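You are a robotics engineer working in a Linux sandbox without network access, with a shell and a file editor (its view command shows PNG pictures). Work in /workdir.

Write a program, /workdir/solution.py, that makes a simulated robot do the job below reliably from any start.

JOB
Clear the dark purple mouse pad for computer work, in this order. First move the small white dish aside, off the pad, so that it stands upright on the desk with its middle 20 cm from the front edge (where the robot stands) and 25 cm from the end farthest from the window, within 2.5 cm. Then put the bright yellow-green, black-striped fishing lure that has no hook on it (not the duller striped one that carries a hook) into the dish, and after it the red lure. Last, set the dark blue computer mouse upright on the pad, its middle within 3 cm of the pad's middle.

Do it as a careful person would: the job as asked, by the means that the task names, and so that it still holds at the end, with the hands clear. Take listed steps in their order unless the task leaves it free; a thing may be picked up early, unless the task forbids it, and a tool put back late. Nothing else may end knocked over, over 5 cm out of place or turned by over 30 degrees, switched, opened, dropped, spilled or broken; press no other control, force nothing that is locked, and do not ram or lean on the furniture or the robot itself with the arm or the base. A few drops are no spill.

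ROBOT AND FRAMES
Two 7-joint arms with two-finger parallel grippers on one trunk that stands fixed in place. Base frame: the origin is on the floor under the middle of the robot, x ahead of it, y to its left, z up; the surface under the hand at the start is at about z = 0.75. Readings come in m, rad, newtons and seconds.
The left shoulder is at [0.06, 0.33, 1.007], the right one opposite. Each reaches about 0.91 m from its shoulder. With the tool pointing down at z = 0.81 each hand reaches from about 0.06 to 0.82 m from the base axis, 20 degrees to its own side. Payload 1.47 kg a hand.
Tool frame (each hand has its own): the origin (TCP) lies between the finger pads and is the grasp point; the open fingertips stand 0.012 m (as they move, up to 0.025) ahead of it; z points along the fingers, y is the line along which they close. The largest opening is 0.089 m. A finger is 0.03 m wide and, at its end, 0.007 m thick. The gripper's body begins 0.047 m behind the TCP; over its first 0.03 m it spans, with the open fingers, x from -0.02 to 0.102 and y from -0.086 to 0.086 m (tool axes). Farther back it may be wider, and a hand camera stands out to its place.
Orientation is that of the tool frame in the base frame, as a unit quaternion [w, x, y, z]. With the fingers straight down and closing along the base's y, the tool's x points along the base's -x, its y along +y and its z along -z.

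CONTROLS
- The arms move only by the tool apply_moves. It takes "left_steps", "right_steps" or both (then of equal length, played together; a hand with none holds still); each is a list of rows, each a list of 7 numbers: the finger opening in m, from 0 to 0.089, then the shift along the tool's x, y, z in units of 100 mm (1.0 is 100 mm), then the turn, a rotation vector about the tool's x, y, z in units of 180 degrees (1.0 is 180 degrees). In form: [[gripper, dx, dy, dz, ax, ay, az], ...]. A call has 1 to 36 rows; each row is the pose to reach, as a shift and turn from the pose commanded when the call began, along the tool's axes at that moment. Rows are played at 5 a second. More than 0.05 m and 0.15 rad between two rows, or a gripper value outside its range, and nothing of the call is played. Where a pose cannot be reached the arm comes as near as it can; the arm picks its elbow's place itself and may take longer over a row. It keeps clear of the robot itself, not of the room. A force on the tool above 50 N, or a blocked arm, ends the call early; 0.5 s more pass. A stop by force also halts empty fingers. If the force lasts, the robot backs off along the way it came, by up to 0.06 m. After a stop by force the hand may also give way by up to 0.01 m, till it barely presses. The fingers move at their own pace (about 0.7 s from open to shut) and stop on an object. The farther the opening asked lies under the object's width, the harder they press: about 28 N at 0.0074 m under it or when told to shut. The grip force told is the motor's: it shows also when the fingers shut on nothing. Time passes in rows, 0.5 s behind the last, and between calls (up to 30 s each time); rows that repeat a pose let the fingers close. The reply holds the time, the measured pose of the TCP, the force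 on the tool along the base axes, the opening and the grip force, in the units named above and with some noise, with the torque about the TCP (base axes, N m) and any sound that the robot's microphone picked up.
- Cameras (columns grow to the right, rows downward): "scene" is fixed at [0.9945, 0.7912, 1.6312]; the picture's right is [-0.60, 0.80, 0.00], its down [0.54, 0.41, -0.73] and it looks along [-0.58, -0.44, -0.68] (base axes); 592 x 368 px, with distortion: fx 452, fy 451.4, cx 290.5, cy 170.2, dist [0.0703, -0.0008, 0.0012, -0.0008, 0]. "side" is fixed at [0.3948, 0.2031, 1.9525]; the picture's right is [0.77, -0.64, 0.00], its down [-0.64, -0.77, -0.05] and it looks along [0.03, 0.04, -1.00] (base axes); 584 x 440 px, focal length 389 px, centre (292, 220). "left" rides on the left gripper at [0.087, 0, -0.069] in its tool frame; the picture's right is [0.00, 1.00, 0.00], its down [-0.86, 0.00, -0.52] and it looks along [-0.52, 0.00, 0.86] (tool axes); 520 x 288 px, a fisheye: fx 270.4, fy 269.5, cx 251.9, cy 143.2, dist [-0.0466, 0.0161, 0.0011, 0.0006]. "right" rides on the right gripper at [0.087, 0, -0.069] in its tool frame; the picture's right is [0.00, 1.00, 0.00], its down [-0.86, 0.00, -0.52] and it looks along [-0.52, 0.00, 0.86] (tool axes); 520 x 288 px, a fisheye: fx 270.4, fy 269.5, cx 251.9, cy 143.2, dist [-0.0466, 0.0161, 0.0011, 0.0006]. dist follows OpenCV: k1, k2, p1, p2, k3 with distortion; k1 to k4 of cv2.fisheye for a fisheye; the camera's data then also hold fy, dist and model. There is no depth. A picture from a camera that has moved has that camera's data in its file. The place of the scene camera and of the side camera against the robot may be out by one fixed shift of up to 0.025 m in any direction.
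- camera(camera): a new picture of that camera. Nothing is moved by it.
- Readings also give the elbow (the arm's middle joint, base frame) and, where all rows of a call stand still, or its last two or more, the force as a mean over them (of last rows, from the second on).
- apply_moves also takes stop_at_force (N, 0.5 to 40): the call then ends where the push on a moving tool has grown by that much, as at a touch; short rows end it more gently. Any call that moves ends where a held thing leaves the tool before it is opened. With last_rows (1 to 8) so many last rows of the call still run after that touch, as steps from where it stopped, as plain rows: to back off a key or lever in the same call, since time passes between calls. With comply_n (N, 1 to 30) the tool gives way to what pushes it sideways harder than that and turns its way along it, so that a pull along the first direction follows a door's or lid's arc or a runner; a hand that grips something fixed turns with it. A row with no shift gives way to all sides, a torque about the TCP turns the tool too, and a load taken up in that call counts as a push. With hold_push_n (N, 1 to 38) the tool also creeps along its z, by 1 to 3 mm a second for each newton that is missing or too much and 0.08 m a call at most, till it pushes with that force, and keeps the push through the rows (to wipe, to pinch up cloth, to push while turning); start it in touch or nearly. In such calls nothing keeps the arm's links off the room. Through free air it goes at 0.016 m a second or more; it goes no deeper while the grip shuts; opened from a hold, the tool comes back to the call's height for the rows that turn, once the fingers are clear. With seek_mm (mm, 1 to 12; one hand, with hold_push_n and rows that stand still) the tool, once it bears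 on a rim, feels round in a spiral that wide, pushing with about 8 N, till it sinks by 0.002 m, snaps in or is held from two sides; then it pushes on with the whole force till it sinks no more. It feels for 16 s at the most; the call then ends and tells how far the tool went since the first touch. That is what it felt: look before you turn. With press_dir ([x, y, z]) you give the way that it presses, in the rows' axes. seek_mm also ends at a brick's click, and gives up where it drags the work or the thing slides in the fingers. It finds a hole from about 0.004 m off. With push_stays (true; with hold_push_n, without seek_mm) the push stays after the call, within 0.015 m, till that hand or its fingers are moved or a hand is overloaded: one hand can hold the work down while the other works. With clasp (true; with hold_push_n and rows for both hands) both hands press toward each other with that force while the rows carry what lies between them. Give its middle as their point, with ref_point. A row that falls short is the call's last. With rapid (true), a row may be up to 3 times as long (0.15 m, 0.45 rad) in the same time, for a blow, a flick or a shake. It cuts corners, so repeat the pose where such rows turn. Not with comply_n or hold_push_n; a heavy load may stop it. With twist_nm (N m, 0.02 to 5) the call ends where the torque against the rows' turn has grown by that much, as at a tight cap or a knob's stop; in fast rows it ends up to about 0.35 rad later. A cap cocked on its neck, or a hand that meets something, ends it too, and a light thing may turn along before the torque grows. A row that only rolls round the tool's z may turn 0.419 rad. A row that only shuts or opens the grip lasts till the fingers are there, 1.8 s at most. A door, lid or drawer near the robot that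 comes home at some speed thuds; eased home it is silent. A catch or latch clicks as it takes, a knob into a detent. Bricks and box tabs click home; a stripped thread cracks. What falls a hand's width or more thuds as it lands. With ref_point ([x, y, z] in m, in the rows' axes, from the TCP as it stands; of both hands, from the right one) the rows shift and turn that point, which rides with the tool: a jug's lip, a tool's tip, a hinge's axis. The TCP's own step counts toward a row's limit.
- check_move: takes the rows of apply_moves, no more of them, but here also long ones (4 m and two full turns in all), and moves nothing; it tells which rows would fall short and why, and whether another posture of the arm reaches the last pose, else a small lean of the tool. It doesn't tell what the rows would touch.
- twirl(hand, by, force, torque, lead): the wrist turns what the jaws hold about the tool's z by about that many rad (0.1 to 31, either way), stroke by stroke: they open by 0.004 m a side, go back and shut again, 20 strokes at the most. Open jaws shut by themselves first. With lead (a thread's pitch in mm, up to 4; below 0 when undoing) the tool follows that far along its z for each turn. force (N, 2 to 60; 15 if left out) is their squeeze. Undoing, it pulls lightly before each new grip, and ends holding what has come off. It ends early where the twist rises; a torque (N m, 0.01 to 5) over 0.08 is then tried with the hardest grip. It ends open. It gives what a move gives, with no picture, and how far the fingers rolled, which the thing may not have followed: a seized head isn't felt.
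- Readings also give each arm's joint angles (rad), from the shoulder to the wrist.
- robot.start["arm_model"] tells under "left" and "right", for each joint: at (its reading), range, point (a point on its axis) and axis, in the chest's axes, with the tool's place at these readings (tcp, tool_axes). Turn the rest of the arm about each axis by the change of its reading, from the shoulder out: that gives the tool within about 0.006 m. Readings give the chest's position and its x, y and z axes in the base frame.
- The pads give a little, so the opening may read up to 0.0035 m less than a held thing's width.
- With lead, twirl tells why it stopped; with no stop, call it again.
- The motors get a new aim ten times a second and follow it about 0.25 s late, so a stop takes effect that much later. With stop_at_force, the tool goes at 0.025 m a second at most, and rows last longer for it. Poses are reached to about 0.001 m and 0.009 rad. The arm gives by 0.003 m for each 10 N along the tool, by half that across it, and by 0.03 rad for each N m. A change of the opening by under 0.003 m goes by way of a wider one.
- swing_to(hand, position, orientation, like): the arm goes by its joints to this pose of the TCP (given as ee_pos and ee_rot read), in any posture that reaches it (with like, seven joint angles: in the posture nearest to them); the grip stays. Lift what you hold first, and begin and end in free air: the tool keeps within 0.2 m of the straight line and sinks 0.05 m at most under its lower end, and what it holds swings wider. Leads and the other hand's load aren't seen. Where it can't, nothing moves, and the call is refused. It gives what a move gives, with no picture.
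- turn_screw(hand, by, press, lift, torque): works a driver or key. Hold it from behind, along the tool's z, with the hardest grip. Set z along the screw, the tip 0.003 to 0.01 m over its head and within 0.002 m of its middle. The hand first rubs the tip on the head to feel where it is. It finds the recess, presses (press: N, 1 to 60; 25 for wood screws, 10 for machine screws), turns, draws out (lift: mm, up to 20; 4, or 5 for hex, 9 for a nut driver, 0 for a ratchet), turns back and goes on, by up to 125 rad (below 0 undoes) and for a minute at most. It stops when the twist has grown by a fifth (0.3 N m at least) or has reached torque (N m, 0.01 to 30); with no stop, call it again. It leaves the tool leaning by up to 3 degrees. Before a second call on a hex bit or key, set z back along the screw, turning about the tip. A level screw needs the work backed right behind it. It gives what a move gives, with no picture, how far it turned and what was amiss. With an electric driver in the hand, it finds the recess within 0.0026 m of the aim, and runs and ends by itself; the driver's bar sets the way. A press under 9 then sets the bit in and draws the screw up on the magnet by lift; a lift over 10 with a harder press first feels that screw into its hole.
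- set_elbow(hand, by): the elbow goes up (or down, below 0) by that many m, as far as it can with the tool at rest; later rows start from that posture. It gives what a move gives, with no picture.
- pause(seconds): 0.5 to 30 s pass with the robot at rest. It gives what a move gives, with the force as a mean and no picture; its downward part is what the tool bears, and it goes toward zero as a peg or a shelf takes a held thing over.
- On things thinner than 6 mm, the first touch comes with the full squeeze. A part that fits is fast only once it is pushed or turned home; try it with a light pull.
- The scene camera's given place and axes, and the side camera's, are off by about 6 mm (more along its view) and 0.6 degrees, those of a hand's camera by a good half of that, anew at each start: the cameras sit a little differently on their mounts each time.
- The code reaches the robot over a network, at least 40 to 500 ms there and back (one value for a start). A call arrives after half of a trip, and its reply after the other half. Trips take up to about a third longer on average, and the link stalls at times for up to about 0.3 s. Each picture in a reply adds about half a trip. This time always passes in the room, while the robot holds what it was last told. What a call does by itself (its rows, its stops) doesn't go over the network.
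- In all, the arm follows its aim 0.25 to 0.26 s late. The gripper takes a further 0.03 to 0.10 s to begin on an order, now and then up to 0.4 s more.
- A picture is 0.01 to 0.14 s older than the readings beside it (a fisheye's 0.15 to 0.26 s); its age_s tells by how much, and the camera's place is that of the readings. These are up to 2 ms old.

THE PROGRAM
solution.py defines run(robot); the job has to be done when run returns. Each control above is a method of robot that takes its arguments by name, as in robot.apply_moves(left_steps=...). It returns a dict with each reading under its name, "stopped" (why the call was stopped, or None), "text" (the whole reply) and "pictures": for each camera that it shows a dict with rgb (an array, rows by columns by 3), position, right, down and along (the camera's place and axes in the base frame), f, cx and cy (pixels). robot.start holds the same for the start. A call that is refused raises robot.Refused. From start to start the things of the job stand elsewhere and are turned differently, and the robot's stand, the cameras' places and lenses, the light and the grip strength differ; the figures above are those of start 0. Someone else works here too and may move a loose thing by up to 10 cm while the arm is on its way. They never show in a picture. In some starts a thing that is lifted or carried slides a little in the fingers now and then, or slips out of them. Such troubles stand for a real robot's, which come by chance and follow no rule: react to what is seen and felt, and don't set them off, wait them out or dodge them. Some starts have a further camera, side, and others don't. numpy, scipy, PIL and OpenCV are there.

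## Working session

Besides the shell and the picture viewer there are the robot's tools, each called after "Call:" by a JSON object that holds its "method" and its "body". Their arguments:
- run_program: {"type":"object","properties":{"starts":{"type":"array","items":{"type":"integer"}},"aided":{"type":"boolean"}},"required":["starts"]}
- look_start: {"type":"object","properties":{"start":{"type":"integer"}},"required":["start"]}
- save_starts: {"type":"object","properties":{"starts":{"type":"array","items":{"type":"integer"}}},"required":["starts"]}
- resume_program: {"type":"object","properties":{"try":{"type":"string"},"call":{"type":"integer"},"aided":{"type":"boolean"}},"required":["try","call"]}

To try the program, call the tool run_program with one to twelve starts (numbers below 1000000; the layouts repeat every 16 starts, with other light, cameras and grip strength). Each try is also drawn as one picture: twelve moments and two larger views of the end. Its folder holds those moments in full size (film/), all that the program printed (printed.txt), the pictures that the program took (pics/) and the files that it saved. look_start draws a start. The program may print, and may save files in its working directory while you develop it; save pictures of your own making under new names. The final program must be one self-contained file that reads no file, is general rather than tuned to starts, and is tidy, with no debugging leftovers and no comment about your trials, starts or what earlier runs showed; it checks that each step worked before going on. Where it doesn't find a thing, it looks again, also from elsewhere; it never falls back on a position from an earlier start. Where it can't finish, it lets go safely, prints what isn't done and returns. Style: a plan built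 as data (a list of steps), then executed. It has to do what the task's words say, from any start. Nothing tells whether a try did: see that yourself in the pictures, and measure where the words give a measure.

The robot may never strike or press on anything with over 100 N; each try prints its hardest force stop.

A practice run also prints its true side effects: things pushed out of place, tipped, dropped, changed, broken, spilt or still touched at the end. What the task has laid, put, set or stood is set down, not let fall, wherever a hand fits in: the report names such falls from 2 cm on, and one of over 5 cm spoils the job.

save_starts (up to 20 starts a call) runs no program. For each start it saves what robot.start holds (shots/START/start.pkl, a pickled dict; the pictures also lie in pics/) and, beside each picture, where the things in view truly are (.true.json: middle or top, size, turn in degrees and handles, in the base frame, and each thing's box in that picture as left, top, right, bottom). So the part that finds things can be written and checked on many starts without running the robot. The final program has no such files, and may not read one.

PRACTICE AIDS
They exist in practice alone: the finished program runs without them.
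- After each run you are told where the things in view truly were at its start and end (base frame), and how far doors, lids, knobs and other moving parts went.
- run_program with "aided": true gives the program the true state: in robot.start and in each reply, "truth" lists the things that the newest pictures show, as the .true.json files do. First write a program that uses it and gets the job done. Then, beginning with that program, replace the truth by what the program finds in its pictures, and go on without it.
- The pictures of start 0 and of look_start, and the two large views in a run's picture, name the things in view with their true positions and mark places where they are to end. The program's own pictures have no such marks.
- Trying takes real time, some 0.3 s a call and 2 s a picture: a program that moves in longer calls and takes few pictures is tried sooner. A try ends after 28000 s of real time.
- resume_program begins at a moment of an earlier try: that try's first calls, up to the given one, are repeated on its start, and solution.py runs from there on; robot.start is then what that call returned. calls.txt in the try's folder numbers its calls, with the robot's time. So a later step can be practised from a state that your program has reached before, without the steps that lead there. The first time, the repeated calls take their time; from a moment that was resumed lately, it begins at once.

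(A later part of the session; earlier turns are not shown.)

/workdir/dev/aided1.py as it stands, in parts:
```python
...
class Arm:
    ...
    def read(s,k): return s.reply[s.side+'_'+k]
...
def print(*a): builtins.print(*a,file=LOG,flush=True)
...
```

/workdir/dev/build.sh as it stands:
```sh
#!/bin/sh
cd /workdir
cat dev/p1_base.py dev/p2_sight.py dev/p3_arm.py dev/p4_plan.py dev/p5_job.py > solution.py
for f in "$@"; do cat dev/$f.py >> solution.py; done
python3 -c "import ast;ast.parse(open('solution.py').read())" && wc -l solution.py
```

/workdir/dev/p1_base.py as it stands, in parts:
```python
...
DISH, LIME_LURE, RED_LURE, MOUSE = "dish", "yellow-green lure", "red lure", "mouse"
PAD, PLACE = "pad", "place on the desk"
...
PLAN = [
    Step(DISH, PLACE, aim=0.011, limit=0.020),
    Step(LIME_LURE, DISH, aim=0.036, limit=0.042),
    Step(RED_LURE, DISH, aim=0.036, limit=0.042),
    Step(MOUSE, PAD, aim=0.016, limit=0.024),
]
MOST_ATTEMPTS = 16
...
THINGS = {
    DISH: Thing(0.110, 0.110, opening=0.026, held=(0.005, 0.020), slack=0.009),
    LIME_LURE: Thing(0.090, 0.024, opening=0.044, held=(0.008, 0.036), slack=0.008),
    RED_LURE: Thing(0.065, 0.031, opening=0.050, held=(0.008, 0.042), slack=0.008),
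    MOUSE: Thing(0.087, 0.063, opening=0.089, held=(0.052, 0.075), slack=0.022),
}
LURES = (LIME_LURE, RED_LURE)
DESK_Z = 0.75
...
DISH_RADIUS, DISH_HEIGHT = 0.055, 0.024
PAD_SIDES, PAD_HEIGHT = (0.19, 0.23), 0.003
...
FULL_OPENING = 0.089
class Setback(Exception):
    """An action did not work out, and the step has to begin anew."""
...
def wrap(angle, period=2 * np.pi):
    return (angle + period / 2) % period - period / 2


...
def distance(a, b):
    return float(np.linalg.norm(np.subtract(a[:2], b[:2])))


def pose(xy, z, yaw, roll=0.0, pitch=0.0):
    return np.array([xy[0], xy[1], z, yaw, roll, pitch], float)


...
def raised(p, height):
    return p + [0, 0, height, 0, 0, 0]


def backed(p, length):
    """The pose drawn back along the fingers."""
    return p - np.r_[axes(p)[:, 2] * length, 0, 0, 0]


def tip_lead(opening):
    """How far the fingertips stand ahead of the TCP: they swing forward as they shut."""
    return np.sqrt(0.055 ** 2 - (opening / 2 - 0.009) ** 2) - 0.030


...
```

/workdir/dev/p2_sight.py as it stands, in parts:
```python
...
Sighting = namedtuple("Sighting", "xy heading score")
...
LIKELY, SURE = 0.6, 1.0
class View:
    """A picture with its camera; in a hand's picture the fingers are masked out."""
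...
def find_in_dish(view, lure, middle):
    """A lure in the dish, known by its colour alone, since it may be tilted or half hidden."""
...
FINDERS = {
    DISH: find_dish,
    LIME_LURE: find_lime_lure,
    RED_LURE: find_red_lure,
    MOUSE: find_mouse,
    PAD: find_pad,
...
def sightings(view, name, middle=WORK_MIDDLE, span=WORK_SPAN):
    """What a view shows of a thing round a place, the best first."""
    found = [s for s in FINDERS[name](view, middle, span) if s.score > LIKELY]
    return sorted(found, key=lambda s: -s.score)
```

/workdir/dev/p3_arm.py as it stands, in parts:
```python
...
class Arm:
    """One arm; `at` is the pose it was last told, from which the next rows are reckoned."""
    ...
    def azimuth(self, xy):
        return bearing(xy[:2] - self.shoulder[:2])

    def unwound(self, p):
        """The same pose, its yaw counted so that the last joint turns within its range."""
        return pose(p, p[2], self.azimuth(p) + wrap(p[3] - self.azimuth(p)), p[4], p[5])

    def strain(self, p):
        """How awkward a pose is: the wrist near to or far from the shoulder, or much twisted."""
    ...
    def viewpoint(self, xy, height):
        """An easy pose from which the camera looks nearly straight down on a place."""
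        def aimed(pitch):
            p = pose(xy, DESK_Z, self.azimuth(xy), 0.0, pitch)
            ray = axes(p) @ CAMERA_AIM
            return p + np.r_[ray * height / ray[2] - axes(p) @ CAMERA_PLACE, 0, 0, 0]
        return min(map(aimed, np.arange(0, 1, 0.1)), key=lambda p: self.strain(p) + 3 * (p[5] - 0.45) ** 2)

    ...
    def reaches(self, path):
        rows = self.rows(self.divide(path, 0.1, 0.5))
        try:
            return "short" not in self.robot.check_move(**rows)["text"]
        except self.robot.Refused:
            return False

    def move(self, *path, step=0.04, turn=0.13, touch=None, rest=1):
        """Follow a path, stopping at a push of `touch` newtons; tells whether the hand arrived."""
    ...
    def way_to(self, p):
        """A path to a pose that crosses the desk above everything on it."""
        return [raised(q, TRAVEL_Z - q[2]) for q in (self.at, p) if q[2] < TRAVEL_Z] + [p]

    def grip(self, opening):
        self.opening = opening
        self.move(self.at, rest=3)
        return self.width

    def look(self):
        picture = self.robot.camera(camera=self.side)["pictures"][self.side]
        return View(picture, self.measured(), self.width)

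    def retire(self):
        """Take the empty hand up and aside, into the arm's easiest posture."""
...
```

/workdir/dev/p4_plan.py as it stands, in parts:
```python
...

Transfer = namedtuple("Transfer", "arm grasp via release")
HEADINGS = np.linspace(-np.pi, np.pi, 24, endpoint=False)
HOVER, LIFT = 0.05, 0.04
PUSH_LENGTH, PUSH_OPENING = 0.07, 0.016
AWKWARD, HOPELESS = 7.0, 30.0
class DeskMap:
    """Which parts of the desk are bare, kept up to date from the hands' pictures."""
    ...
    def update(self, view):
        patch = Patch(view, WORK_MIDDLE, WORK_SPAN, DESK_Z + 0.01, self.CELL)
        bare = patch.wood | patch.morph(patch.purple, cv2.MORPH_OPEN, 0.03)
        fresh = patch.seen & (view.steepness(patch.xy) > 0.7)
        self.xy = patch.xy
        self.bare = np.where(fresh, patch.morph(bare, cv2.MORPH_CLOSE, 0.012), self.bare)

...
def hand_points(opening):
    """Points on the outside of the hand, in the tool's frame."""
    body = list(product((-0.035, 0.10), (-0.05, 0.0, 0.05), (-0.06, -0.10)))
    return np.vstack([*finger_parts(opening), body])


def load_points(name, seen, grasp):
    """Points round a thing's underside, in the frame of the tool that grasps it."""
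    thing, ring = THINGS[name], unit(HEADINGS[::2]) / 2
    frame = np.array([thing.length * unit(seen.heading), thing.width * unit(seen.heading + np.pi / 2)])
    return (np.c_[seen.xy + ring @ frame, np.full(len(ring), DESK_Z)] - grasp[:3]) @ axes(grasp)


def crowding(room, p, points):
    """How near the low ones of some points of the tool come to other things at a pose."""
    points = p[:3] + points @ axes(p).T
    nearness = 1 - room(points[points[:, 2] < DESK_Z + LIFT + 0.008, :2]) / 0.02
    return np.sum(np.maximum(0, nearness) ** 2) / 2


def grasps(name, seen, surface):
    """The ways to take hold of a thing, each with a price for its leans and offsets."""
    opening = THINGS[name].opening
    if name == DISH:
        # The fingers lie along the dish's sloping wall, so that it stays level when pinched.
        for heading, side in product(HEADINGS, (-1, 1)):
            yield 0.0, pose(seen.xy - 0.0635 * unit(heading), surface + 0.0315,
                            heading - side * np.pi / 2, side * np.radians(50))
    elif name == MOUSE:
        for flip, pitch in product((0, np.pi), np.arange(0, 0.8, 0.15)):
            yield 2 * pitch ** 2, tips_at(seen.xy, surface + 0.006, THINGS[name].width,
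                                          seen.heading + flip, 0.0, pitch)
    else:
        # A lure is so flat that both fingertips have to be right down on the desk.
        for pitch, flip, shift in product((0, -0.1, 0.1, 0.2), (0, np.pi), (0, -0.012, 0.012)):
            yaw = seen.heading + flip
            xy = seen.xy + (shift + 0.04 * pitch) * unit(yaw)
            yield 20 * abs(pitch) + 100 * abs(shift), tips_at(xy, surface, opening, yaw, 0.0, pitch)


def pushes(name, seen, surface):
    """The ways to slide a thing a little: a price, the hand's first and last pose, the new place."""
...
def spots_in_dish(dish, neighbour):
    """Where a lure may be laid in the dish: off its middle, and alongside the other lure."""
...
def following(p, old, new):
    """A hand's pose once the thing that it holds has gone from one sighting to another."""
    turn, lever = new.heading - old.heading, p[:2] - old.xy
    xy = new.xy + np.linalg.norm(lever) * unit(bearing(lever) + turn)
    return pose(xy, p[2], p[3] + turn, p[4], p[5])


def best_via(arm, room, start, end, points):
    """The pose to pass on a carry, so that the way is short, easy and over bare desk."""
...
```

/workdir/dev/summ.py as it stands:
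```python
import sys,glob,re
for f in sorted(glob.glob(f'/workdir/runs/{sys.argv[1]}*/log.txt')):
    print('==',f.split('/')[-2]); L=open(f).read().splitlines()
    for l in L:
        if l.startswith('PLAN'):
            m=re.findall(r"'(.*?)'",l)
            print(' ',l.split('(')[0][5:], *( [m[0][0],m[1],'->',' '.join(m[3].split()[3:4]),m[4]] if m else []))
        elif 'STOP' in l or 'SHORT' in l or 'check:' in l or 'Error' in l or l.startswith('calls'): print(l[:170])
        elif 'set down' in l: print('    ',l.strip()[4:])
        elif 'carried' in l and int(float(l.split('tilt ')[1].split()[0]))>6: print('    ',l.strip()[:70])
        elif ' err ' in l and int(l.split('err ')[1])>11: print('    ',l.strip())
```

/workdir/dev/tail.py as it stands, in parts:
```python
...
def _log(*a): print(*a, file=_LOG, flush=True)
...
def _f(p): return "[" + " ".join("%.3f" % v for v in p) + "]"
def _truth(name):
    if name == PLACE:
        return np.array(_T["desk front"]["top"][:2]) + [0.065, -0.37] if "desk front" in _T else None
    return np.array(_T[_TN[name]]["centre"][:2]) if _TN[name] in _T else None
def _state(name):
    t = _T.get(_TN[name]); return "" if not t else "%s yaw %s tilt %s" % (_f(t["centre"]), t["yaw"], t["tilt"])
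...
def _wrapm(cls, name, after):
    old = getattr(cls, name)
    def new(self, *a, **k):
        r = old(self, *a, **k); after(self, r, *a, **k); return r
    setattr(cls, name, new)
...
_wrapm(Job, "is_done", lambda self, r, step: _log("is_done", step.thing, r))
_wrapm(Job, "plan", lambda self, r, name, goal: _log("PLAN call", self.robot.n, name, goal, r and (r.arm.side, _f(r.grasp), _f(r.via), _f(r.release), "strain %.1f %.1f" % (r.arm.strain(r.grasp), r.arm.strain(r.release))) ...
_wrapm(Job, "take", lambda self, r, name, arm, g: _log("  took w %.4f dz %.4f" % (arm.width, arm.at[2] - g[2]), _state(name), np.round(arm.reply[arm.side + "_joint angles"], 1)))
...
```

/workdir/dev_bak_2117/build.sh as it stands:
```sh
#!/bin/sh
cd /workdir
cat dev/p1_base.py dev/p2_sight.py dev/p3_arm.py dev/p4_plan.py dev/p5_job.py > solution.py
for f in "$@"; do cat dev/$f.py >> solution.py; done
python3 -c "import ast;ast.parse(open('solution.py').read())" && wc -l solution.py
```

```bash
cd /workdir && cat > dev/p5_job.py <<'E'


# ---------------------------------------------------------------- the job

LOOKOUTS = {"left": 0.28, "right": -0.18}
LOOKOUT_SHIFTS = [(0.0, 0.0), (0.05, 0.10), (-0.04, -0.08)]
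LOOK_SPAN = 0.19
BED_IN_DISH = 0.016


class Job:
    """Carries out steps with two arms, from what their cameras show."""

    def __init__(self, robot):
        self.robot = robot
        self.arms = [Arm(robot, side) for side in LOOKOUTS]
        self.desk = DeskMap()
        self.known = {}
        self.passed = set()
        self.misses = []

    # Finding things.

    def engage(self, arm):
        """Give one arm the desk; the other keeps out of its way."""
        for other in self.arms:
            if other is not arm:
                other.retire()

    def look_from(self, arm, p):
        self.engage(arm)
        arm.opening = FULL_OPENING
        arm.move(*arm.way_to(p), rest=2)
        view = arm.look()
        self.desk.update(view)
        return view

    def look_at(self, name, xy):
        if name == PLACE:
            return self.look_from(self.arms[1], pose(xy + [0.02, -0.08], 1.08, 0.0, 0.0, 0.05))
        views = [(arm, arm.viewpoint(xy, 0.30 if name == PAD else 0.24)) for arm in self.arms]
        return self.look_from(*min(views, key=lambda v: v[0].strain(v[1]) + 0.7 * v[0].resting))

    def survey(self, shift):
        """Pictures of the near and the far half of the desk, taken with each hand."""
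        self.engage(None)
        return [self.look_from(arm, pose(np.add((x, LOOKOUTS[arm.side]), shift), 1.08, 0.0, 0.0, pitch))
                for arm in self.arms for x, pitch in ((0.42, 0.05), (0.52, 0.70))]

    def candidates(self, name, views):
        return sorted((s for view in views for s in sightings(view, name)), key=lambda s: -s.score)

    def guesses(self, name):
        """Places to look for a thing: where it last was, then what other cameras suggest."""
        if name in self.known:
            yield self.known[name].xy
        for shift in LOOKOUT_SHIFTS[1:]:
            views = self.survey(shift)
            self.engage(None)
            views += [View(self.robot.camera(camera=camera)["pictures"][camera])
                      for camera in ("scene", "side") if camera in self.robot.start["pictures"]]
            offered = []
            for seen in self.candidates(name, views):
                if len(offered) < 3 and all(distance(seen.xy, xy) > 0.06 for xy in offered):
                    offered.append(seen.xy)
                    yield seen.xy

    def sight(self, view, name, xy):
        """The best that a view shows of a thing round a place, or None."""
        found = sightings(view, name) if name == PLACE else sightings(view, name, xy, LOOK_SPAN)
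        if name in LURES:
            found = [*find_in_dish(view, name, self.known[DISH].xy), *found]
        return found[0] if found else None

    def spot(self, view, name, xy):
        """Note where a view shows a thing, if it does so beyond doubt."""
        seen = self.sight(view, name, xy)
        if seen is None or seen.score < SURE:
            return False
        self.known[name] = seen
        return True

    def locate(self, name):
        """Find a thing from close above; returns the view that shows it."""
        for xy in self.guesses(name):
            for _ in range(3):
                view = self.look_at(name, xy)
                if not self.spot(view, name, xy):
                    break
                if distance(self.known[name].xy, xy) < 0.04:
                    return view
                xy = self.known[name].xy
        raise LookupError(f"the {name} was not found")

    def is_near(self, name, other, reach):
        return {name, other} <= self.known.keys() and distance(self.known[name].xy, self.known[other].xy) < reach

    def is_done(self, step):
        """Look whether a step's thing is at its goal."""
        view = self.locate(step.goal)
        if not self.spot(view, step.thing, self.known[step.goal].xy) and self.is_near(*step[:2], 0.1):
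            self.locate(step.thing)
        done = self.is_near(step.thing, step.goal, step.limit if step in self.passed else step.aim)
        self.passed = self.passed | {step} if done else self.passed - {step}
        return done

    # Planning.

    def surface(self, xy):
        on_pad = PAD in self.known and distance(xy, self.known[PAD].xy) < PAD_SIDES[0] / 2
        return DESK_Z + PAD_HEIGHT * on_pad

    def misses_at(self, xy):
        return [p for place, p in self.misses if distance(place, xy) < 0.012]

    def spots(self, name, goal):
        """The places and headings with which a thing may be set down at a goal."""
        if goal != DISH:
            return [Sighting(self.known[goal].xy, heading, SURE) for heading in HEADINGS]
        others = [self.known[lure] for lure in LURES if lure != name and self.is_near(lure, DISH, DISH_RADIUS)]
        return spots_in_dish(self.known[DISH], others[0] if others else None)

    def plan_transfer(self, name, goal, dearest):
        """The easiest transfer of a thing to a goal, by a grasp no dearer than given, or None."""
        seen, hand = self.known[name], hand_points(THINGS[name].opening)
        room = self.desk.room(self.known, [name], overhang=True)
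        way_room = self.desk.room(self.known, [name, DISH, *LURES] if goal == DISH else [name])
        spots, floor, misses = self.spots(name, goal), self.surface(seen.xy), self.misses_at(seen.xy)
        rise = self.surface(spots[0].xy) - floor + BED_IN_DISH * (goal == DISH)
        options = []
        for arm in self.arms:
            holds = [(price + arm.strain(grasp) + crowding(room, grasp, hand) + staleness(grasp, misses),
                      arm.unwound(grasp)) for price, grasp in grasps(name, seen, floor)]
            holds = sorted((hold for hold in holds if hold[0] < dearest), key=lambda hold: hold[0])
            for (price, grasp), spot in product(holds[:16], spots):
                release = arm.unwound(raised(following(grasp, seen, spot), rise))
                price += arm.strain(release) + crowding(way_room, release, hand)
                options.append((price + 0.2 * abs(release[3] - grasp[3]) + 0.3 * arm.resting, arm, grasp, release))
        for arm, grasp, release in cheapest(options):
            start, end = raised(grasp, LIFT), raised(release, LIFT - max(0, rise))
            via = best_via(arm, way_room, start, end, np.vstack([hand, load_points(name, seen, grasp)]))
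            self.engage(arm)
            if arm.reaches([*arm.way_to(backed(grasp, HOVER)), grasp, start, via, end, release]):
                return Transfer(arm, grasp, via, release)
        return None

    def plan_push(self, name):
        """The easiest push that takes a thing to where it is free and in easy reach, or None."""
        seen, hand = self.known[name], hand_points(PUSH_OPENING)
        room, desk_room = (self.desk.room(self.known, [name], overhang) for overhang in (True, False))
        goals = [(self.known[goal].xy, margin) for goal, margin in ((PLACE, 0.16), (PAD, 0.19)) if goal in self.known]
        options = []
        for price, first, last, xy in pushes(name, seen, self.surface(seen.xy)):
            price += 2 * min(arm.strain(pose(xy, DESK_Z + 0.025, arm.azimuth(xy))) for arm in self.arms)
            price += sum(100 * max(0, margin - distance(xy, place)) for place, margin in goals)
            price += 200 * max(0, THINGS[name].length / 2 + 0.025 - desk_room(xy[None])[0])
            price += crowding(room, first, hand) + crowding(room, last, hand)
            price += staleness(first, self.misses_at(seen.xy))
            options += [(price + arm.strain(first) + arm.strain(last), arm, first, last) for arm in self.arms]
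        for arm, first, last in cheapest(options):
            first = arm.unwound(first)
            last = pose(last, last[2], *first[3:])
            self.engage(arm)
            if arm.reaches([*arm.way_to(backed(first, HOVER)), first, last, backed(last, HOVER)]):
                return Push(arm, first, last)
        return None

    # Handling things.

    def approach(self, name, arm, p, opening):
        """Bring the hand over a pose and look whether the thing is still there; returns where it is."""
        seen, hover = self.known[name], backed(p, HOVER)
        arm.opening = opening
        if not (arm.move(*arm.way_to(raised(hover, 0.04))) and arm.move(hover, step=0.01, touch=6, rest=2)):
            raise Setback(f"the hand did not get over the {name}")
        now = self.sight(arm.look(), name, seen.xy)
        if now is None and self.misses_at(seen.xy):
            return seen
        if now is None:
            raise Setback(f"the {name} is no longer in sight")
        turn = wrap(now.heading - seen.heading, np.pi)
        if distance(now.xy, seen.xy) > 0.022 or abs(turn) > 0.5:
            raise Setback(f"the {name} has been moved")
        return now._replace(heading=seen.heading + turn) if now.score >= SURE else seen

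    def descend(self, name, arm, p, depth=0.0):
        """Come down to a pose, or feel for the desk up to `depth` below it."""
        arm.move(backed(p, 0.03), raised(p, -depth), step=0.004, touch=3.5)
        if np.linalg.norm((arm.at - p)[:3]) > 0.006:
            raise Setback(f"the fingers met something on their way to the {name}")

    def take(self, name, arm, grasp):
        """Come down on a thing and shut the jaws on it."""
        thing = THINGS[name]
        now = self.approach(name, arm, grasp, thing.opening)
        if name in LURES:
            self.descend(name, arm, following(grasp, self.known[name], now), depth=0.004)
            arm.move(raised(arm.at, tip_lead(thing.width) - tip_lead(thing.opening) + 0.0003))
        else:
            self.descend(name, arm, grasp)
        if not thing.held[0] < arm.grip(0.0) < thing.held[1]:
            arm.grip(thing.opening)
            raise Setback(f"the jaws did not close on the {name}")

    def carry(self, name, arm, *path, step):
        arrived = arm.move(*path, step=step, turn=0.08, rest=2)
        if arm.width < THINGS[name].held[0]:
            raise Setback(f"the {name} has slipped out of the fingers")
        if not arrived:
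            raise Setback(f"the arm fell short with the {name}")

    def set_down(self, name, arm, expected, lowest):
        """Lower the held thing till it rests, and let go; an early touch is felt for again."""
        bottom = raised(arm.at, lowest - 0.008 - arm.at[2])
        try:
            arm.move(bottom, step=0.003, touch=2.5 if name in LURES else 3.5)
            if arm.at[2] > expected + 0.008:
                arm.move(bottom, step=0.003, touch=4)
        finally:
            arm.grip(min(arm.width + THINGS[name].slack, FULL_OPENING))

    def let_go(self, name, arm, grasp):
        """Leave a thing resting where the hand now is, and draw the fingers back from it."""
        seen = self.known[name]
        if arm.opening == 0 and arm.width > THINGS[name].held[0]:
            self.set_down(name, arm, grasp[2], grasp[2] - PAD_HEIGHT)
        if distance(arm.at, grasp) > 0.06:
            hands = [Sighting(p[:2], p[3], SURE) for p in (grasp, arm.at)]
            left_at = following(pose(seen.xy, DESK_Z, seen.heading), *hands)
            self.known[name] = Sighting(left_at[:2], left_at[3], LIKELY)
        arm.move(backed(arm.at, HOVER), step=0.012)

    def has_moved(self, arm, goal):
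        before = self.known[goal].xy
        return goal != PLACE and self.spot(arm.look(), goal, before) and distance(self.known[goal].xy, before) > 0.02

    def transfer(self, name, goal, arm, grasp, via, release):
        """Take a thing, carry it low over the desk and set it down; if its goal has gone, put it back."""
        try:
            self.take(name, arm, grasp)
            start, end = raised(arm.at, LIFT), pose(release, via[2], *release[3:])
            self.carry(name, arm, start, step=0.012)
            self.carry(name, arm, via, end, step=0.025)
            if self.has_moved(arm, goal):
                self.carry(name, arm, via, start, step=0.025)
                raise Setback(f"the {goal} has been moved")
            self.set_down(name, arm, release[2], grasp[2] - PAD_HEIGHT)
        except Setback:
            self.misses.append((self.known[name].xy, grasp))
            raise
        finally:
            self.let_go(name, arm, grasp)

    def push(self, name, arm, first, last):
        """Slide a thing over the desk with the fingertips."""
        try:
            self.approach(name, arm, first, PUSH_OPENING)
            self.descend(name, arm, first)
            arm.move(last, step=0.005, touch=6)
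        finally:
            self.misses.append((self.known[name].xy, first))
            arm.move(backed(arm.at, HOVER), step=0.012)

    def obstacle(self, view):
        """The loose thing, if any, that lies on the dish's place."""
        inside = {lure: seen for lure in LURES for seen in find_in_dish(view, lure, self.known[DISH].xy)}
        self.known.update(inside)
        return next((name for name in (MOUSE, *LURES) if name not in inside
                     and self.is_near(name, PLACE, DISH_RADIUS + THINGS[name].length / 2)), None)

    def carry_out(self, step):
        """Take a step's thing to its goal; what is in the way or hard to grasp is first pushed free."""
        name, view = step.thing, self.locate(step.thing)
        obstacle = step.goal == PLACE and self.obstacle(view)
        if obstacle:
            self.locate(obstacle)
            transfer, push = None, self.plan_push(obstacle)
        else:
            transfer = self.plan_transfer(name, step.goal, HOPELESS if name == DISH else AWKWARD)
            push = None if transfer or name == DISH else self.plan_push(name)
        if push:
            return self.push(obstacle or name, *push)
        transfer = transfer or self.plan_transfer(name, step.goal, HOPELESS)
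        if not transfer:
            raise LookupError(f"no hand can get at the {name}")
        return self.transfer(name, step.goal, *transfer)

    def execute(self, steps):
        """Work on the first step that is not done, until a look at each shows them all done."""
        views = self.survey(LOOKOUT_SHIFTS[0])
        for name in FINDERS:
            for seen in self.candidates(name, views)[:1]:
                self.known[name] = seen
        for attempts_left in range(MOST_ATTEMPTS, -1, -1):
            try:
                self.engage(None)
                step = next((step for step in steps if not self.is_done(step)), None)
                if step is None or not attempts_left:
                    return
                self.carry_out(step)
            except Setback as setback:
                print(f"Trying anew: {setback}.")


def run(robot):
    job = Job(robot)
    try:
        job.execute(PLAN)
    except (LookupError, Setback, robot.Refused) as reason:
        print(f"Giving up: {reason}.")
    job.engage(None)
    for step in PLAN:
        print(f"{step.thing} -> {step.goal}: {'done' if step in job.passed else 'NOT DONE'}")
E
python3 - <<'E'
def sub(path, old, new):
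    s=open(path).read()
    assert s.count(old)==1, (path, old[:60], s.count(old))
    open(path,'w').write(s.replace(old,new))
sub('/workdir/dev/p4_plan.py','Transfer = namedtuple("Transfer", "arm grasp via release")\n','Transfer = namedtuple("Transfer", "arm grasp via release")\nPush = namedtuple("Push", "arm first last")\n')
sub('/workdir/dev/p4_plan.py','''def grasps(name''','''def staleness(p, misses):
    """The price of trying again where tries have failed, the more so in the same way."""
    return sum(1.5 + 2 * (np.abs(wrap(p - miss)).max() < 0.02) for miss in misses)


def cheapest(options):
    """The few best of some options that each begin with their price, without the price."""
    return [option[1:] for option in sorted(options, key=lambda o: o[0])[:12] if option[0] < HOPELESS]


def grasps(name''')
t='/workdir/dev/tail.py'
sub(t,'''_wrapm(Job, "plan", lambda self, r, name, goal: _log(''','''_wrapm(Job, "plan_push", lambda self, r, name: _log("PUSH call", self.robot.n, name, r and (r.arm.side, _f(r.first), _f(r.last), "strain %.1f %.1f" % (r.arm.strain(r.first), r.arm.strain(r.last)))))
_wrapm(Job, "push", lambda self, r, name, *a: _log("  pushed", _state(name)))
def _sight(self, r, view, name, xy):
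    import inspect
    if inspect.stack()[2].function == "approach":
        t = _truth(name); _log("  low", name, "pic", len(_DATA) - 1, r and "sc %.2f err %s" % (r.score, t is not None and "%.0f" % (1000 * distance(r.xy, t))))
_wrapm(Job, "sight", _sight)
_wrapm(Job, "plan_transfer", lambda self, r, name, goal, d: _log(''')
s=open('/workdir/dev/summ.py').read()
s=s.replace("elif 'STOP' in l","elif 'PUSH' in l or 'pushed' in l or 'None' in l or 'STOP' in l").replace("' err ' in l and int(","' err ' in l and 'False' not in l and int(")
open('/workdir/dev/summ.py','w').write(s)
E
dev/build.sh tail
```

```text
987 solution.py
```

```bash
cd /workdir && sed -i 's/raise LookupError(f"no hand can get at the {name}")/raise Setback(f"no hand can get at the {name}")/' dev/p5_job.py && dev/build.sh tail
```

```text
987 solution.py
```

Call:
{"method": "run_program", "body": {"starts": [27,32,34,39,42,45], "aided": true}}

```text
start 27: the program ran to its end; ended at 189 s after 108 calls; force stops 0; side effects: none; picture: runs/015_start27/film.png
truly, at the start (base frame, m): trinket dish middle [0.76, 0.105, 0.765], turned -90.0 degrees; desk front top [0.385, 0.27, 0.75], turned -90.0 degrees; lime lure middle [0.287, 0.348, 0.756], turned 79.0 degrees; red lure middle [0.579, -0.108, 0.756], turned 148.0 degrees; computer mouse middle [0.455, 0.197, 0.769], turned 83.0 degrees; mouse pad middle [0.76, 0.105, 0.751], turned -91.0 degrees; scroll wheel middle [0.431, 0.2, 0.771], turned to 0.0 degrees (shut 0.0, open 360.0); scale hook middle [0.581, 0.267, 0.757], turned to -0.1 degrees (shut -100.0, open 100.0); battery lid middle [0.65, 0.265, 0.778], turned to -0.0 degrees (shut 0.0, open 120.0); scale power button middle [0.699, 0.282, 0.78],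 slid to -0.0 (shut 0.0, open 0.002); scale zero button middle [0.698, 0.265, 0.78], slid to -0.0 (shut 0.0, open 0.002); scale unit button middle [0.698, 0.247, 0.78], slid to -0.0 (shut 0.0, open 0.002); fish scale middle [0.705, 0.265, 0.764], turned -91.0 degrees; treble hook middle [0.658, 0.446, 0.757], turned 175.0 degrees; treble hook middle [0.651, 0.496, 0.757], turned 170.0 degrees; small link pack middle [0.717, 0.415, 0.754], turned -77.0 degrees
truly, at the end (base frame, m): trinket dish middle [0.441, -0.095, 0.762], turned -72.0 degrees; desk front top [0.385, 0.27, 0.75], turned -90.0 degrees; lime lure middle [0.46, -0.106, 0.77], turned 71.0 degrees; red lure middle [0.423, -0.088, 0.765], turned -121.0 degrees; computer mouse middle [0.76, 0.103, 0.771], turned 75.0 degrees; mouse pad middle [0.76, 0.106, 0.751], turned -91.0 degrees; scale hook middle [0.581, 0.267, 0.757], turned to -0.1 degrees (shut -100.0, open 100.0); treble hook middle [0.658, 0.446, 0.757], turned 175.0 degrees; treble hook middle [0.651, 0.496, 0.757], turned 170.0 degrees; battery lid middle [0.65, 0.265, 0.778], turned to -0.0 degrees (shut 0.0, open 120.0); split ring middle [0.672, 0.445, 0.756], turned 175.0 degrees; split ring middle [0.665, 0.494, 0.756], turned 170.0 degrees; shad lure middle [0.684, 0.481, 0.757], turned -99.0 degrees; scale power button middle [0.699, 0.282, 0.78], slid to -0.0 (shut 0.0, open 0.002); scale zero button middle [0.698, 0.265, 0.78], slid to -0.0 (shut 0.0, open 0.002); scale unit button middle [0.698, 0.247, 0.78], slid to -0.0 (shut 0.0, open 0.002)
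truly, parts that move: scroll wheel turns from 0 (shut) to 360 (open) degrees: 0 at the start, 0 to 0 on the way, 0 at the end; scale hook turns from -100 (shut) to 100 (open) degrees: -0.1 at the start, -0.1 to -0.1 on the way, -0.1 at the end; battery lid turns from 0 (shut) to 120 (open) degrees: -0 at the start, -0 to -0 on the way, -0 at the end; scale power button slides from 0 (shut) to 2 (open) mm: -0 at the start, -0 to -0 on the way, -0 at the end; scale zero button slides from 0 (shut) to 2 (open) mm: -0 at the start, -0 to -0 on the way, -0 at the end; scale unit button slides from 0 (shut) to 2 (open) mm: -0 at the start, -0 to -0 on the way, -0 at the end; scale ring turns from -100 (shut) to 100 (open) degrees: 15.1 at the start, 15.1 to 15.1 on the way, 15.1 at the end; load stem slides from -1 (shut) to 6 (open) mm: -0 at the start, -0 to -0 on the way, -0 at the end
dish -> place on the desk: done
yellow-green lure -> dish: done
red lure -> dish: done
mouse -> pad: done

start 32: the program ran to its end; ended at 265 s after 127 calls; force stops 0; side effects: none; picture: runs/015_start32/film.png
truly, at the start (base frame, m): trinket dish middle [0.709, 0.156, 0.765], turned -90.0 degrees; desk front top [0.335, 0.32, 0.75], turned -90.0 degrees; lime lure middle [0.236, 0.257, 0.756], turned 89.0 degrees; red lure middle [0.664, -0.153, 0.756], turned 10.0 degrees; computer mouse middle [0.402, 0.227, 0.769], turned 29.0 degrees; mouse pad middle [0.709, 0.156, 0.751], turned -90.0 degrees; scroll wheel middle [0.39, 0.249, 0.771], turned to 0.0 degrees (shut 0.0, open 360.0); scale hook middle [0.531, 0.317, 0.757], turned to -0.1 degrees (shut -100.0, open 100.0); battery lid middle [0.6, 0.316, 0.778], turned to -0.0 degrees (shut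 0.0, open 120.0); scale unit button middle [0.648, 0.298, 0.78], slid to -0.0 (shut 0.0, open 0.002); scale zero button middle [0.648, 0.315, 0.78], slid to -0.0 (shut 0.0, open 0.002); scale power button middle [0.649, 0.333, 0.78], slid to -0.0 (shut 0.0, open 0.002); fish scale middle [0.655, 0.315, 0.764], turned -91.0 degrees; treble hook middle [0.608, 0.496, 0.757], turned 175.0 degrees; small link pack middle [0.667, 0.466, 0.754], turned -77.0 degrees; treble hook middle [0.6, 0.546, 0.757], turned 170.0 degrees
truly, at the end (base frame, m): trinket dish middle [0.402, -0.05, 0.762], turned -103.0 degrees; desk front top [0.335, 0.32, 0.75], turned -90.0 degrees; lime lure middle [0.414, -0.062, 0.769], turned 62.0 degrees; red lure middle [0.389, -0.043, 0.764], turned 65.0 degrees; computer mouse middle [0.715, 0.153, 0.771], turned 49.0 degrees; mouse pad middle [0.71, 0.155, 0.751], turned -90.0 degrees; scale hook middle [0.531, 0.317, 0.757], turned to -0.1 degrees (shut -100.0, open 100.0); battery lid middle [0.6, 0.316, 0.778], turned to -0.0 degrees (shut 0.0, open 120.0); scale power button middle [0.649, 0.333, 0.78], slid to -0.0 (shut 0.0, open 0.002); scale zero button middle [0.648, 0.315, 0.78], slid to -0.0 (shut 0.0, open 0.002); scale unit button middle [0.648, 0.298, 0.78], slid to -0.0 (shut 0.0, open 0.002); shad lure middle [0.634, 0.531, 0.757], turned -99.0 degrees; fish scale middle [0.655, 0.315, 0.764], turned -91.0 degrees; small link pack middle [0.667, 0.466, 0.754], turned -77.0 degrees; link pack lid middle [0.703, 0.471, 0.76], turned to -0.0 degrees (shut 0.0, open 170.0)
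truly, parts that move: scroll wheel turns from 0 (shut) to 360 (open) degrees: 0 at the start, 0 to 0 on the way, 0 at the end; scale hook turns from -100 (shut) to 100 (open) degrees: -0.1 at the start, -0.1 to -0.1 on the way, -0.1 at the end; battery lid turns from 0 (shut) to 120 (open) degrees: -0 at the start, -0 to -0 on the way, -0 at the end; scale unit button slides from 0 (shut) to 2 (open) mm: -0 at the start, -0 to -0 on the way, -0 at the end; scale zero button slides from 0 (shut) to 2 (open) mm: -0 at the start, -0 to -0 on the way, -0 at the end; scale power button slides from 0 (shut) to 2 (open) mm: -0 at the start, -0 to -0 on the way, -0 at the end; link pack lid turns from 0 (shut) to 170 (open) degrees: -0 at the start, -0 to -0 on the way, -0 at the end; scale ring turns from -100 (shut) to 100 (open) degrees: 15.1 at the start, 15.1 to 15.1 on the way, 15.1 at the end
Trying anew: the mouse has been moved.
dish -> place on the desk: done
yellow-green lure -> dish: done
red lure -> dish: done
mouse -> pad: done

start 34: the program ran to its end; ended at 193 s after 108 calls; force stops 0; side effects: none; picture: runs/015_start34/film.png
truly, at the start (base frame, m): trinket dish middle [0.709, 0.106, 0.765], turned -90.0 degrees; desk front top [0.335, 0.27, 0.75], turned -90.0 degrees; lime lure middle [0.231, 0.193, 0.756], turned -135.0 degrees; red lure middle [0.599, -0.093, 0.756], turned -128.0 degrees; computer mouse middle [0.35, 0.097, 0.769], turned -100.0 degrees; mouse pad middle [0.709, 0.106, 0.751], turned -90.0 degrees; scroll wheel middle [0.374, 0.093, 0.771], turned to 0.0 degrees (shut 0.0, open 360.0); scale hook middle [0.531, 0.267, 0.757], turned to -0.1 degrees (shut -100.0, open 100.0); battery lid middle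 [0.6, 0.266, 0.778], turned to -0.0 degrees (shut 0.0, open 120.0); scale zero button middle [0.648, 0.265, 0.78], slid to -0.0 (shut 0.0, open 0.002); scale unit button middle [0.648, 0.248, 0.78], slid to -0.0 (shut 0.0, open 0.002); scale power button middle [0.649, 0.283, 0.78], slid to -0.0 (shut 0.0, open 0.002); fish scale middle [0.655, 0.265, 0.764], turned -91.0 degrees; treble hook middle [0.608, 0.446, 0.757], turned 175.0 degrees; pliers middle [0.743, -0.252, 0.758], turned -82.0 degrees; small link pack middle [0.667, 0.416, 0.754], turned -77.0 degrees
truly, at the end (base frame, m): trinket dish middle [0.4, -0.098, 0.762], turned -74.0 degrees; desk front top [0.335, 0.27, 0.75], turned -90.0 degrees; lime lure middle [0.389, -0.087, 0.77], turned -130.0 degrees; red lure middle [0.413, -0.111, 0.764], turned -129.0 degrees; computer mouse middle [0.71, 0.106, 0.771], turned -106.0 degrees; mouse pad middle [0.71, 0.106, 0.751], turned -90.0 degrees; scale hook middle [0.531, 0.267, 0.757], turned to -0.1 degrees (shut -100.0, open 100.0); treble hook middle [0.608, 0.446, 0.757], turned 175.0 degrees; treble hook middle [0.6, 0.496, 0.757], turned 170.0 degrees; battery lid middle [0.6, 0.266, 0.778], turned to -0.0 degrees (shut 0.0, open 120.0); shad lure middle [0.634, 0.481, 0.757], turned -99.0 degrees; scale power button middle [0.649, 0.283, 0.78], slid to -0.0 (shut 0.0, open 0.002); scale zero button middle [0.648, 0.265, 0.78], slid to -0.0 (shut 0.0, open 0.002); scale unit button middle [0.648, 0.248, 0.78], slid to -0.0 (shut 0.0, open 0.002); small link pack middle [0.667, 0.416, 0.754], turned -77.0 degrees; fish scale middle [0.655, 0.265, 0.764], turned -91.0 degrees
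truly, parts that move: scroll wheel turns from 0 (shut) to 360 (open) degrees: 0 at the start, 0 to 0 on the way, 0 at the end; scale hook turns from -100 (shut) to 100 (open) degrees: -0.1 at the start, -0.1 to -0.1 on the way, -0.1 at the end; battery lid turns from 0 (shut) to 120 (open) degrees: -0 at the start, -0 to -0 on the way, -0 at the end; scale zero button slides from 0 (shut) to 2 (open) mm: -0 at the start, -0 to -0 on the way, -0 at the end; scale unit button slides from 0 (shut) to 2 (open) mm: -0 at the start, -0 to -0 on the way, -0 at the end; scale power button slides from 0 (shut) to 2 (open) mm: -0 at the start, -0 to -0 on the way, -0 at the end; link pack lid turns from 0 (shut) to 170 (open) degrees: -0 at the start, -0 to -0 on the way, -0 at the end; load stem slides from -1 (shut) to 6 (open) mm: -0 at the start, -0 to -0 on the way, -0 at the end
dish -> place on the desk: done
yellow-green lure -> dish: done
red lure -> dish: done
mouse -> pad: done

start 39: the program ran to its end; ended at 224 s after 108 calls; force stops 0; side effects: none; picture: runs/015_start39/film.png
truly, at the start (base frame, m): trinket dish middle [0.71, 0.105, 0.765], turned -90.0 degrees; desk front top [0.335, 0.27, 0.75], turned -90.0 degrees; lime lure middle [0.254, 0.266, 0.756], turned -40.0 degrees; red lure middle [0.502, -0.064, 0.756], turned -90.0 degrees; computer mouse middle [0.331, 0.07, 0.769], turned 17.0 degrees; mouse pad middle [0.71, 0.105, 0.751], turned -91.0 degrees; scale hook middle [0.531, 0.267, 0.757], turned to -0.1 degrees (shut -100.0, open 100.0); battery lid middle [0.6, 0.265, 0.778], turned to -0.0 degrees (shut 0.0, open 120.0); scale power button middle [0.649, 0.282, 0.78], slid to -0.0 (shut 0.0, open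 0.002); scale zero button middle [0.648, 0.265, 0.78], slid to -0.0 (shut 0.0, open 0.002); scale unit button middle [0.648, 0.247, 0.78], slid to -0.0 (shut 0.0, open 0.002); fish scale middle [0.655, 0.265, 0.764], turned -91.0 degrees; scroll wheel middle [0.324, 0.093, 0.771], turned to 0.0 degrees (shut 0.0, open 360.0); treble hook middle [0.601, 0.496, 0.757], turned 170.0 degrees; small link pack middle [0.667, 0.415, 0.754], turned -77.0 degrees; shad lure middle [0.634, 0.481, 0.757], turned -99.0 degrees
truly, at the end (base frame, m): trinket dish middle [0.406, -0.109, 0.762], turned -75.0 degrees; desk front top [0.335, 0.27, 0.75], turned -90.0 degrees; lime lure middle [0.391, -0.1, 0.769], turned -114.0 degrees; red lure middle [0.423, -0.121, 0.765], turned -111.0 degrees; computer mouse middle [0.708, 0.101, 0.771], turned 48.0 degrees; mouse pad middle [0.71, 0.105, 0.751], turned -91.0 degrees; scale hook middle [0.531, 0.267, 0.757], turned to -0.1 degrees (shut -100.0, open 100.0); battery lid middle [0.6, 0.265, 0.778], turned to -0.0 degrees (shut 0.0, open 120.0); shad lure middle [0.634, 0.481, 0.757], turned -99.0 degrees; scale power button middle [0.649, 0.282, 0.78], slid to -0.0 (shut 0.0, open 0.002); scale zero button middle [0.648, 0.265, 0.78], slid to -0.0 (shut 0.0, open 0.002); scale unit button middle [0.648, 0.247, 0.78], slid to -0.0 (shut 0.0, open 0.002); small link pack middle [0.667, 0.415, 0.754], turned -77.0 degrees; fish scale middle [0.655, 0.265, 0.764], turned -91.0 degrees; link pack lid middle [0.703, 0.421, 0.76], turned to -0.0 degrees (shut 0.0, open 170.0)
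truly, parts that move: scale hook turns from -100 (shut) to 100 (open) degrees: -0.1 at the start, -0.1 to -0.1 on the way, -0.1 at the end; battery lid turns from 0 (shut) to 120 (open) degrees: -0 at the start, -0 to -0 on the way, -0 at the end; scale power button slides from 0 (shut) to 2 (open) mm: -0 at the start, -0 to -0 on the way, -0 at the end; scale zero button slides from 0 (shut) to 2 (open) mm: -0 at the start, -0 to -0 on the way, -0 at the end; scale unit button slides from 0 (shut) to 2 (open) mm: -0 at the start, -0 to -0 on the way, -0 at the end; scroll wheel turns from 0 (shut) to 360 (open) degrees: 0 at the start, 0 to 0 on the way, -0 at the end; link pack lid turns from 0 (shut) to 170 (open) degrees: -0 at the start, -0 to -0 on the way, -0 at the end; scale ring turns from -100 (shut) to 100 (open) degrees: 15.1 at the start, 15.1 to 15.1 on the way, 15.1 at the end
dish -> place on the desk: done
yellow-green lure -> dish: done
red lure -> dish: done
mouse -> pad: done

start 42: the program ran to its end; ended at 187 s after 106 calls; force stops 0; side effects: none; picture: runs/015_start42/film.png
truly, at the start (base frame, m): trinket dish middle [0.709, 0.106, 0.765], turned -90.0 degrees; desk front top [0.335, 0.27, 0.75], turned -90.0 degrees; lime lure middle [0.259, 0.272, 0.756], turned -50.0 degrees; red lure middle [0.663, -0.121, 0.756], turned -152.0 degrees; computer mouse middle [0.311, 0.145, 0.769], turned -166.0 degrees; mouse pad middle [0.709, 0.106, 0.751], turned -90.0 degrees; scroll wheel middle [0.317, 0.121, 0.771], turned to 0.0 degrees (shut 0.0, open 360.0); scale hook middle [0.531, 0.267, 0.757], turned to -0.1 degrees (shut -100.0, open 100.0); battery lid middle [0.6, 0.266, 0.778], turned to -0.0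 degrees (shut 0.0, open 120.0); scale unit button middle [0.648, 0.248, 0.78], slid to -0.0 (shut 0.0, open 0.002); scale zero button middle [0.648, 0.265, 0.78], slid to -0.0 (shut 0.0, open 0.002); scale power button middle [0.649, 0.283, 0.78], slid to -0.0 (shut 0.0, open 0.002); fish scale middle [0.655, 0.265, 0.764], turned -91.0 degrees; pliers middle [0.743, -0.252, 0.758], turned -82.0 degrees; treble hook middle [0.6, 0.496, 0.757], turned 170.0 degrees; small link pack middle [0.667, 0.416, 0.754], turned -77.0 degrees
truly, at the end (base frame, m): trinket dish middle [0.406, -0.108, 0.762], turned -74.0 degrees; desk front top [0.335, 0.27, 0.75], turned -90.0 degrees; lime lure middle [0.395, -0.101, 0.769], turned -119.0 degrees; red lure middle [0.423, -0.124, 0.765], turned -120.0 degrees; computer mouse middle [0.711, 0.104, 0.771], turned 135.0 degrees; mouse pad middle [0.71, 0.106, 0.751], turned -90.0 degrees; scale hook middle [0.531, 0.267, 0.757], turned to -0.1 degrees (shut -100.0, open 100.0); battery lid middle [0.6, 0.266, 0.778], turned to -0.0 degrees (shut 0.0, open 120.0); shad lure middle [0.634, 0.481, 0.757], turned -99.0 degrees; scale power button middle [0.649, 0.283, 0.78], slid to -0.0 (shut 0.0, open 0.002); scale zero button middle [0.648, 0.265, 0.78], slid to -0.0 (shut 0.0, open 0.002); scale unit button middle [0.648, 0.248, 0.78], slid to -0.0 (shut 0.0, open 0.002); small link pack middle [0.667, 0.416, 0.754], turned -77.0 degrees; fish scale middle [0.655, 0.265, 0.764], turned -91.0 degrees; link pack lid middle [0.703, 0.421, 0.76], turned to -0.0 degrees (shut 0.0, open 170.0)
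truly, parts that move: scroll wheel turns from 0 (shut) to 360 (open) degrees: 0 at the start, 0 to 0 on the way, 0 at the end; scale hook turns from -100 (shut) to 100 (open) degrees: -0.1 at the start, -0.1 to -0.1 on the way, -0.1 at the end; battery lid turns from 0 (shut) to 120 (open) degrees: -0 at the start, -0 to -0 on the way, -0 at the end; scale unit button slides from 0 (shut) to 2 (open) mm: -0 at the start, -0 to -0 on the way, -0 at the end; scale zero button slides from 0 (shut) to 2 (open) mm: -0 at the start, -0 to -0 on the way, -0 at the end; scale power button slides from 0 (shut) to 2 (open) mm: -0 at the start, -0 to -0 on the way, -0 at the end; link pack lid turns from 0 (shut) to 170 (open) degrees: -0 at the start, -0 to -0 on the way, -0 at the end; scale ring turns from -100 (shut) to 100 (open) degrees: 15.1 at the start, 15.1 to 15.1 on the way, 15.1 at the end
dish -> place on the desk: done
yellow-green lure -> dish: done
red lure -> dish: done
mouse -> pad: done

start 45: the program ran to its end; ended at 190 s after 110 calls; force stops 0; side effects: none; picture: runs/015_start45/film.png
truly, at the start (base frame, m): trinket dish middle [0.71, 0.105, 0.765], turned -90.0 degrees; desk front top [0.335, 0.27, 0.75], turned -90.0 degrees; lime lure middle [0.388, 0.48, 0.756], turned 143.0 degrees; red lure middle [0.715, -0.078, 0.756], turned -177.0 degrees; computer mouse middle [0.34, 0.08, 0.769], turned 61.0 degrees; mouse pad middle [0.71, 0.105, 0.751], turned -91.0 degrees; scale hook middle [0.531, 0.267, 0.757], turned to -0.1 degrees (shut -100.0, open 100.0); battery lid middle [0.6, 0.265, 0.778], turned to -0.0 degrees (shut 0.0, open 120.0); scale power button middle [0.649, 0.282, 0.78], slid to -0.0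 (shut 0.0, open 0.002); scale zero button middle [0.648, 0.265, 0.78], slid to -0.0 (shut 0.0, open 0.002); scale unit button middle [0.648, 0.247, 0.78], slid to -0.0 (shut 0.0, open 0.002); fish scale middle [0.655, 0.265, 0.764], turned -91.0 degrees; scroll wheel middle [0.319, 0.091, 0.771], turned to 0.0 degrees (shut 0.0, open 360.0); small link pack middle [0.667, 0.415, 0.754], turned -77.0 degrees; shad lure middle [0.634, 0.481, 0.757], turned -99.0 degrees; link pack lid middle [0.703, 0.421, 0.76], turned to -0.0 degrees (shut 0.0, open 170.0)
truly, at the end (base frame, m): trinket dish middle [0.399, -0.105, 0.762], turned -76.0 degrees; desk front top [0.335, 0.27, 0.75], turned -90.0 degrees; lime lure middle [0.409, -0.09, 0.77], turned 140.0 degrees; red lure middle [0.385, -0.115, 0.764], turned 139.0 degrees; computer mouse middle [0.712, 0.104, 0.771], turned 61.0 degrees; mouse pad middle [0.71, 0.105, 0.751], turned -91.0 degrees; scale hook middle [0.531, 0.267, 0.757], turned to -0.1 degrees (shut -100.0, open 100.0); battery lid middle [0.6, 0.265, 0.778], turned to -0.0 degrees (shut 0.0, open 120.0); shad lure middle [0.634, 0.481, 0.757], turned -99.0 degrees; scale power button middle [0.649, 0.282, 0.78], slid to -0.0 (shut 0.0, open 0.002); scale zero button middle [0.648, 0.265, 0.78], slid to -0.0 (shut 0.0, open 0.002); scale unit button middle [0.648, 0.247, 0.78], slid to -0.0 (shut 0.0, open 0.002); small link pack middle [0.667, 0.415, 0.754], turned -77.0 degrees; fish scale middle [0.655, 0.265, 0.764], turned -91.0 degrees; link pack lid middle [0.703, 0.421, 0.76], turned to -0.0 degrees (shut 0.0, open 170.0); treble hook middle [0.73, 0.501, 0.758], turned -88.0 degrees
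truly, parts that move: scale hook turns from -100 (shut) to 100 (open) degrees: -0.1 at the start, -0.1 to -0.1 on the way, -0.1 at the end; battery lid turns from 0 (shut) to 120 (open) degrees: -0 at the start, -0 to -0 on the way, -0 at the end; scale power button slides from 0 (shut) to 2 (open) mm: -0 at the start, -0 to -0 on the way, -0 at the end; scale zero button slides from 0 (shut) to 2 (open) mm: -0 at the start, -0 to -0 on the way, -0 at the end; scale unit button slides from 0 (shut) to 2 (open) mm: -0 at the start, -0 to -0 on the way, -0 at the end; scroll wheel turns from 0 (shut) to 360 (open) degrees: 0 at the start, 0 to 0 on the way, -0 at the end; link pack lid turns from 0 (shut) to 170 (open) degrees: -0 at the start, -0 to -0 on the way, -0 at the end; load stem slides from -1 (shut) to 6 (open) mm: -0 at the start, -0 to -0 on the way, -0 at the end
dish -> place on the desk: done
yellow-green lure -> dish: done
red lure -> dish: done
mouse -> pad: done
```

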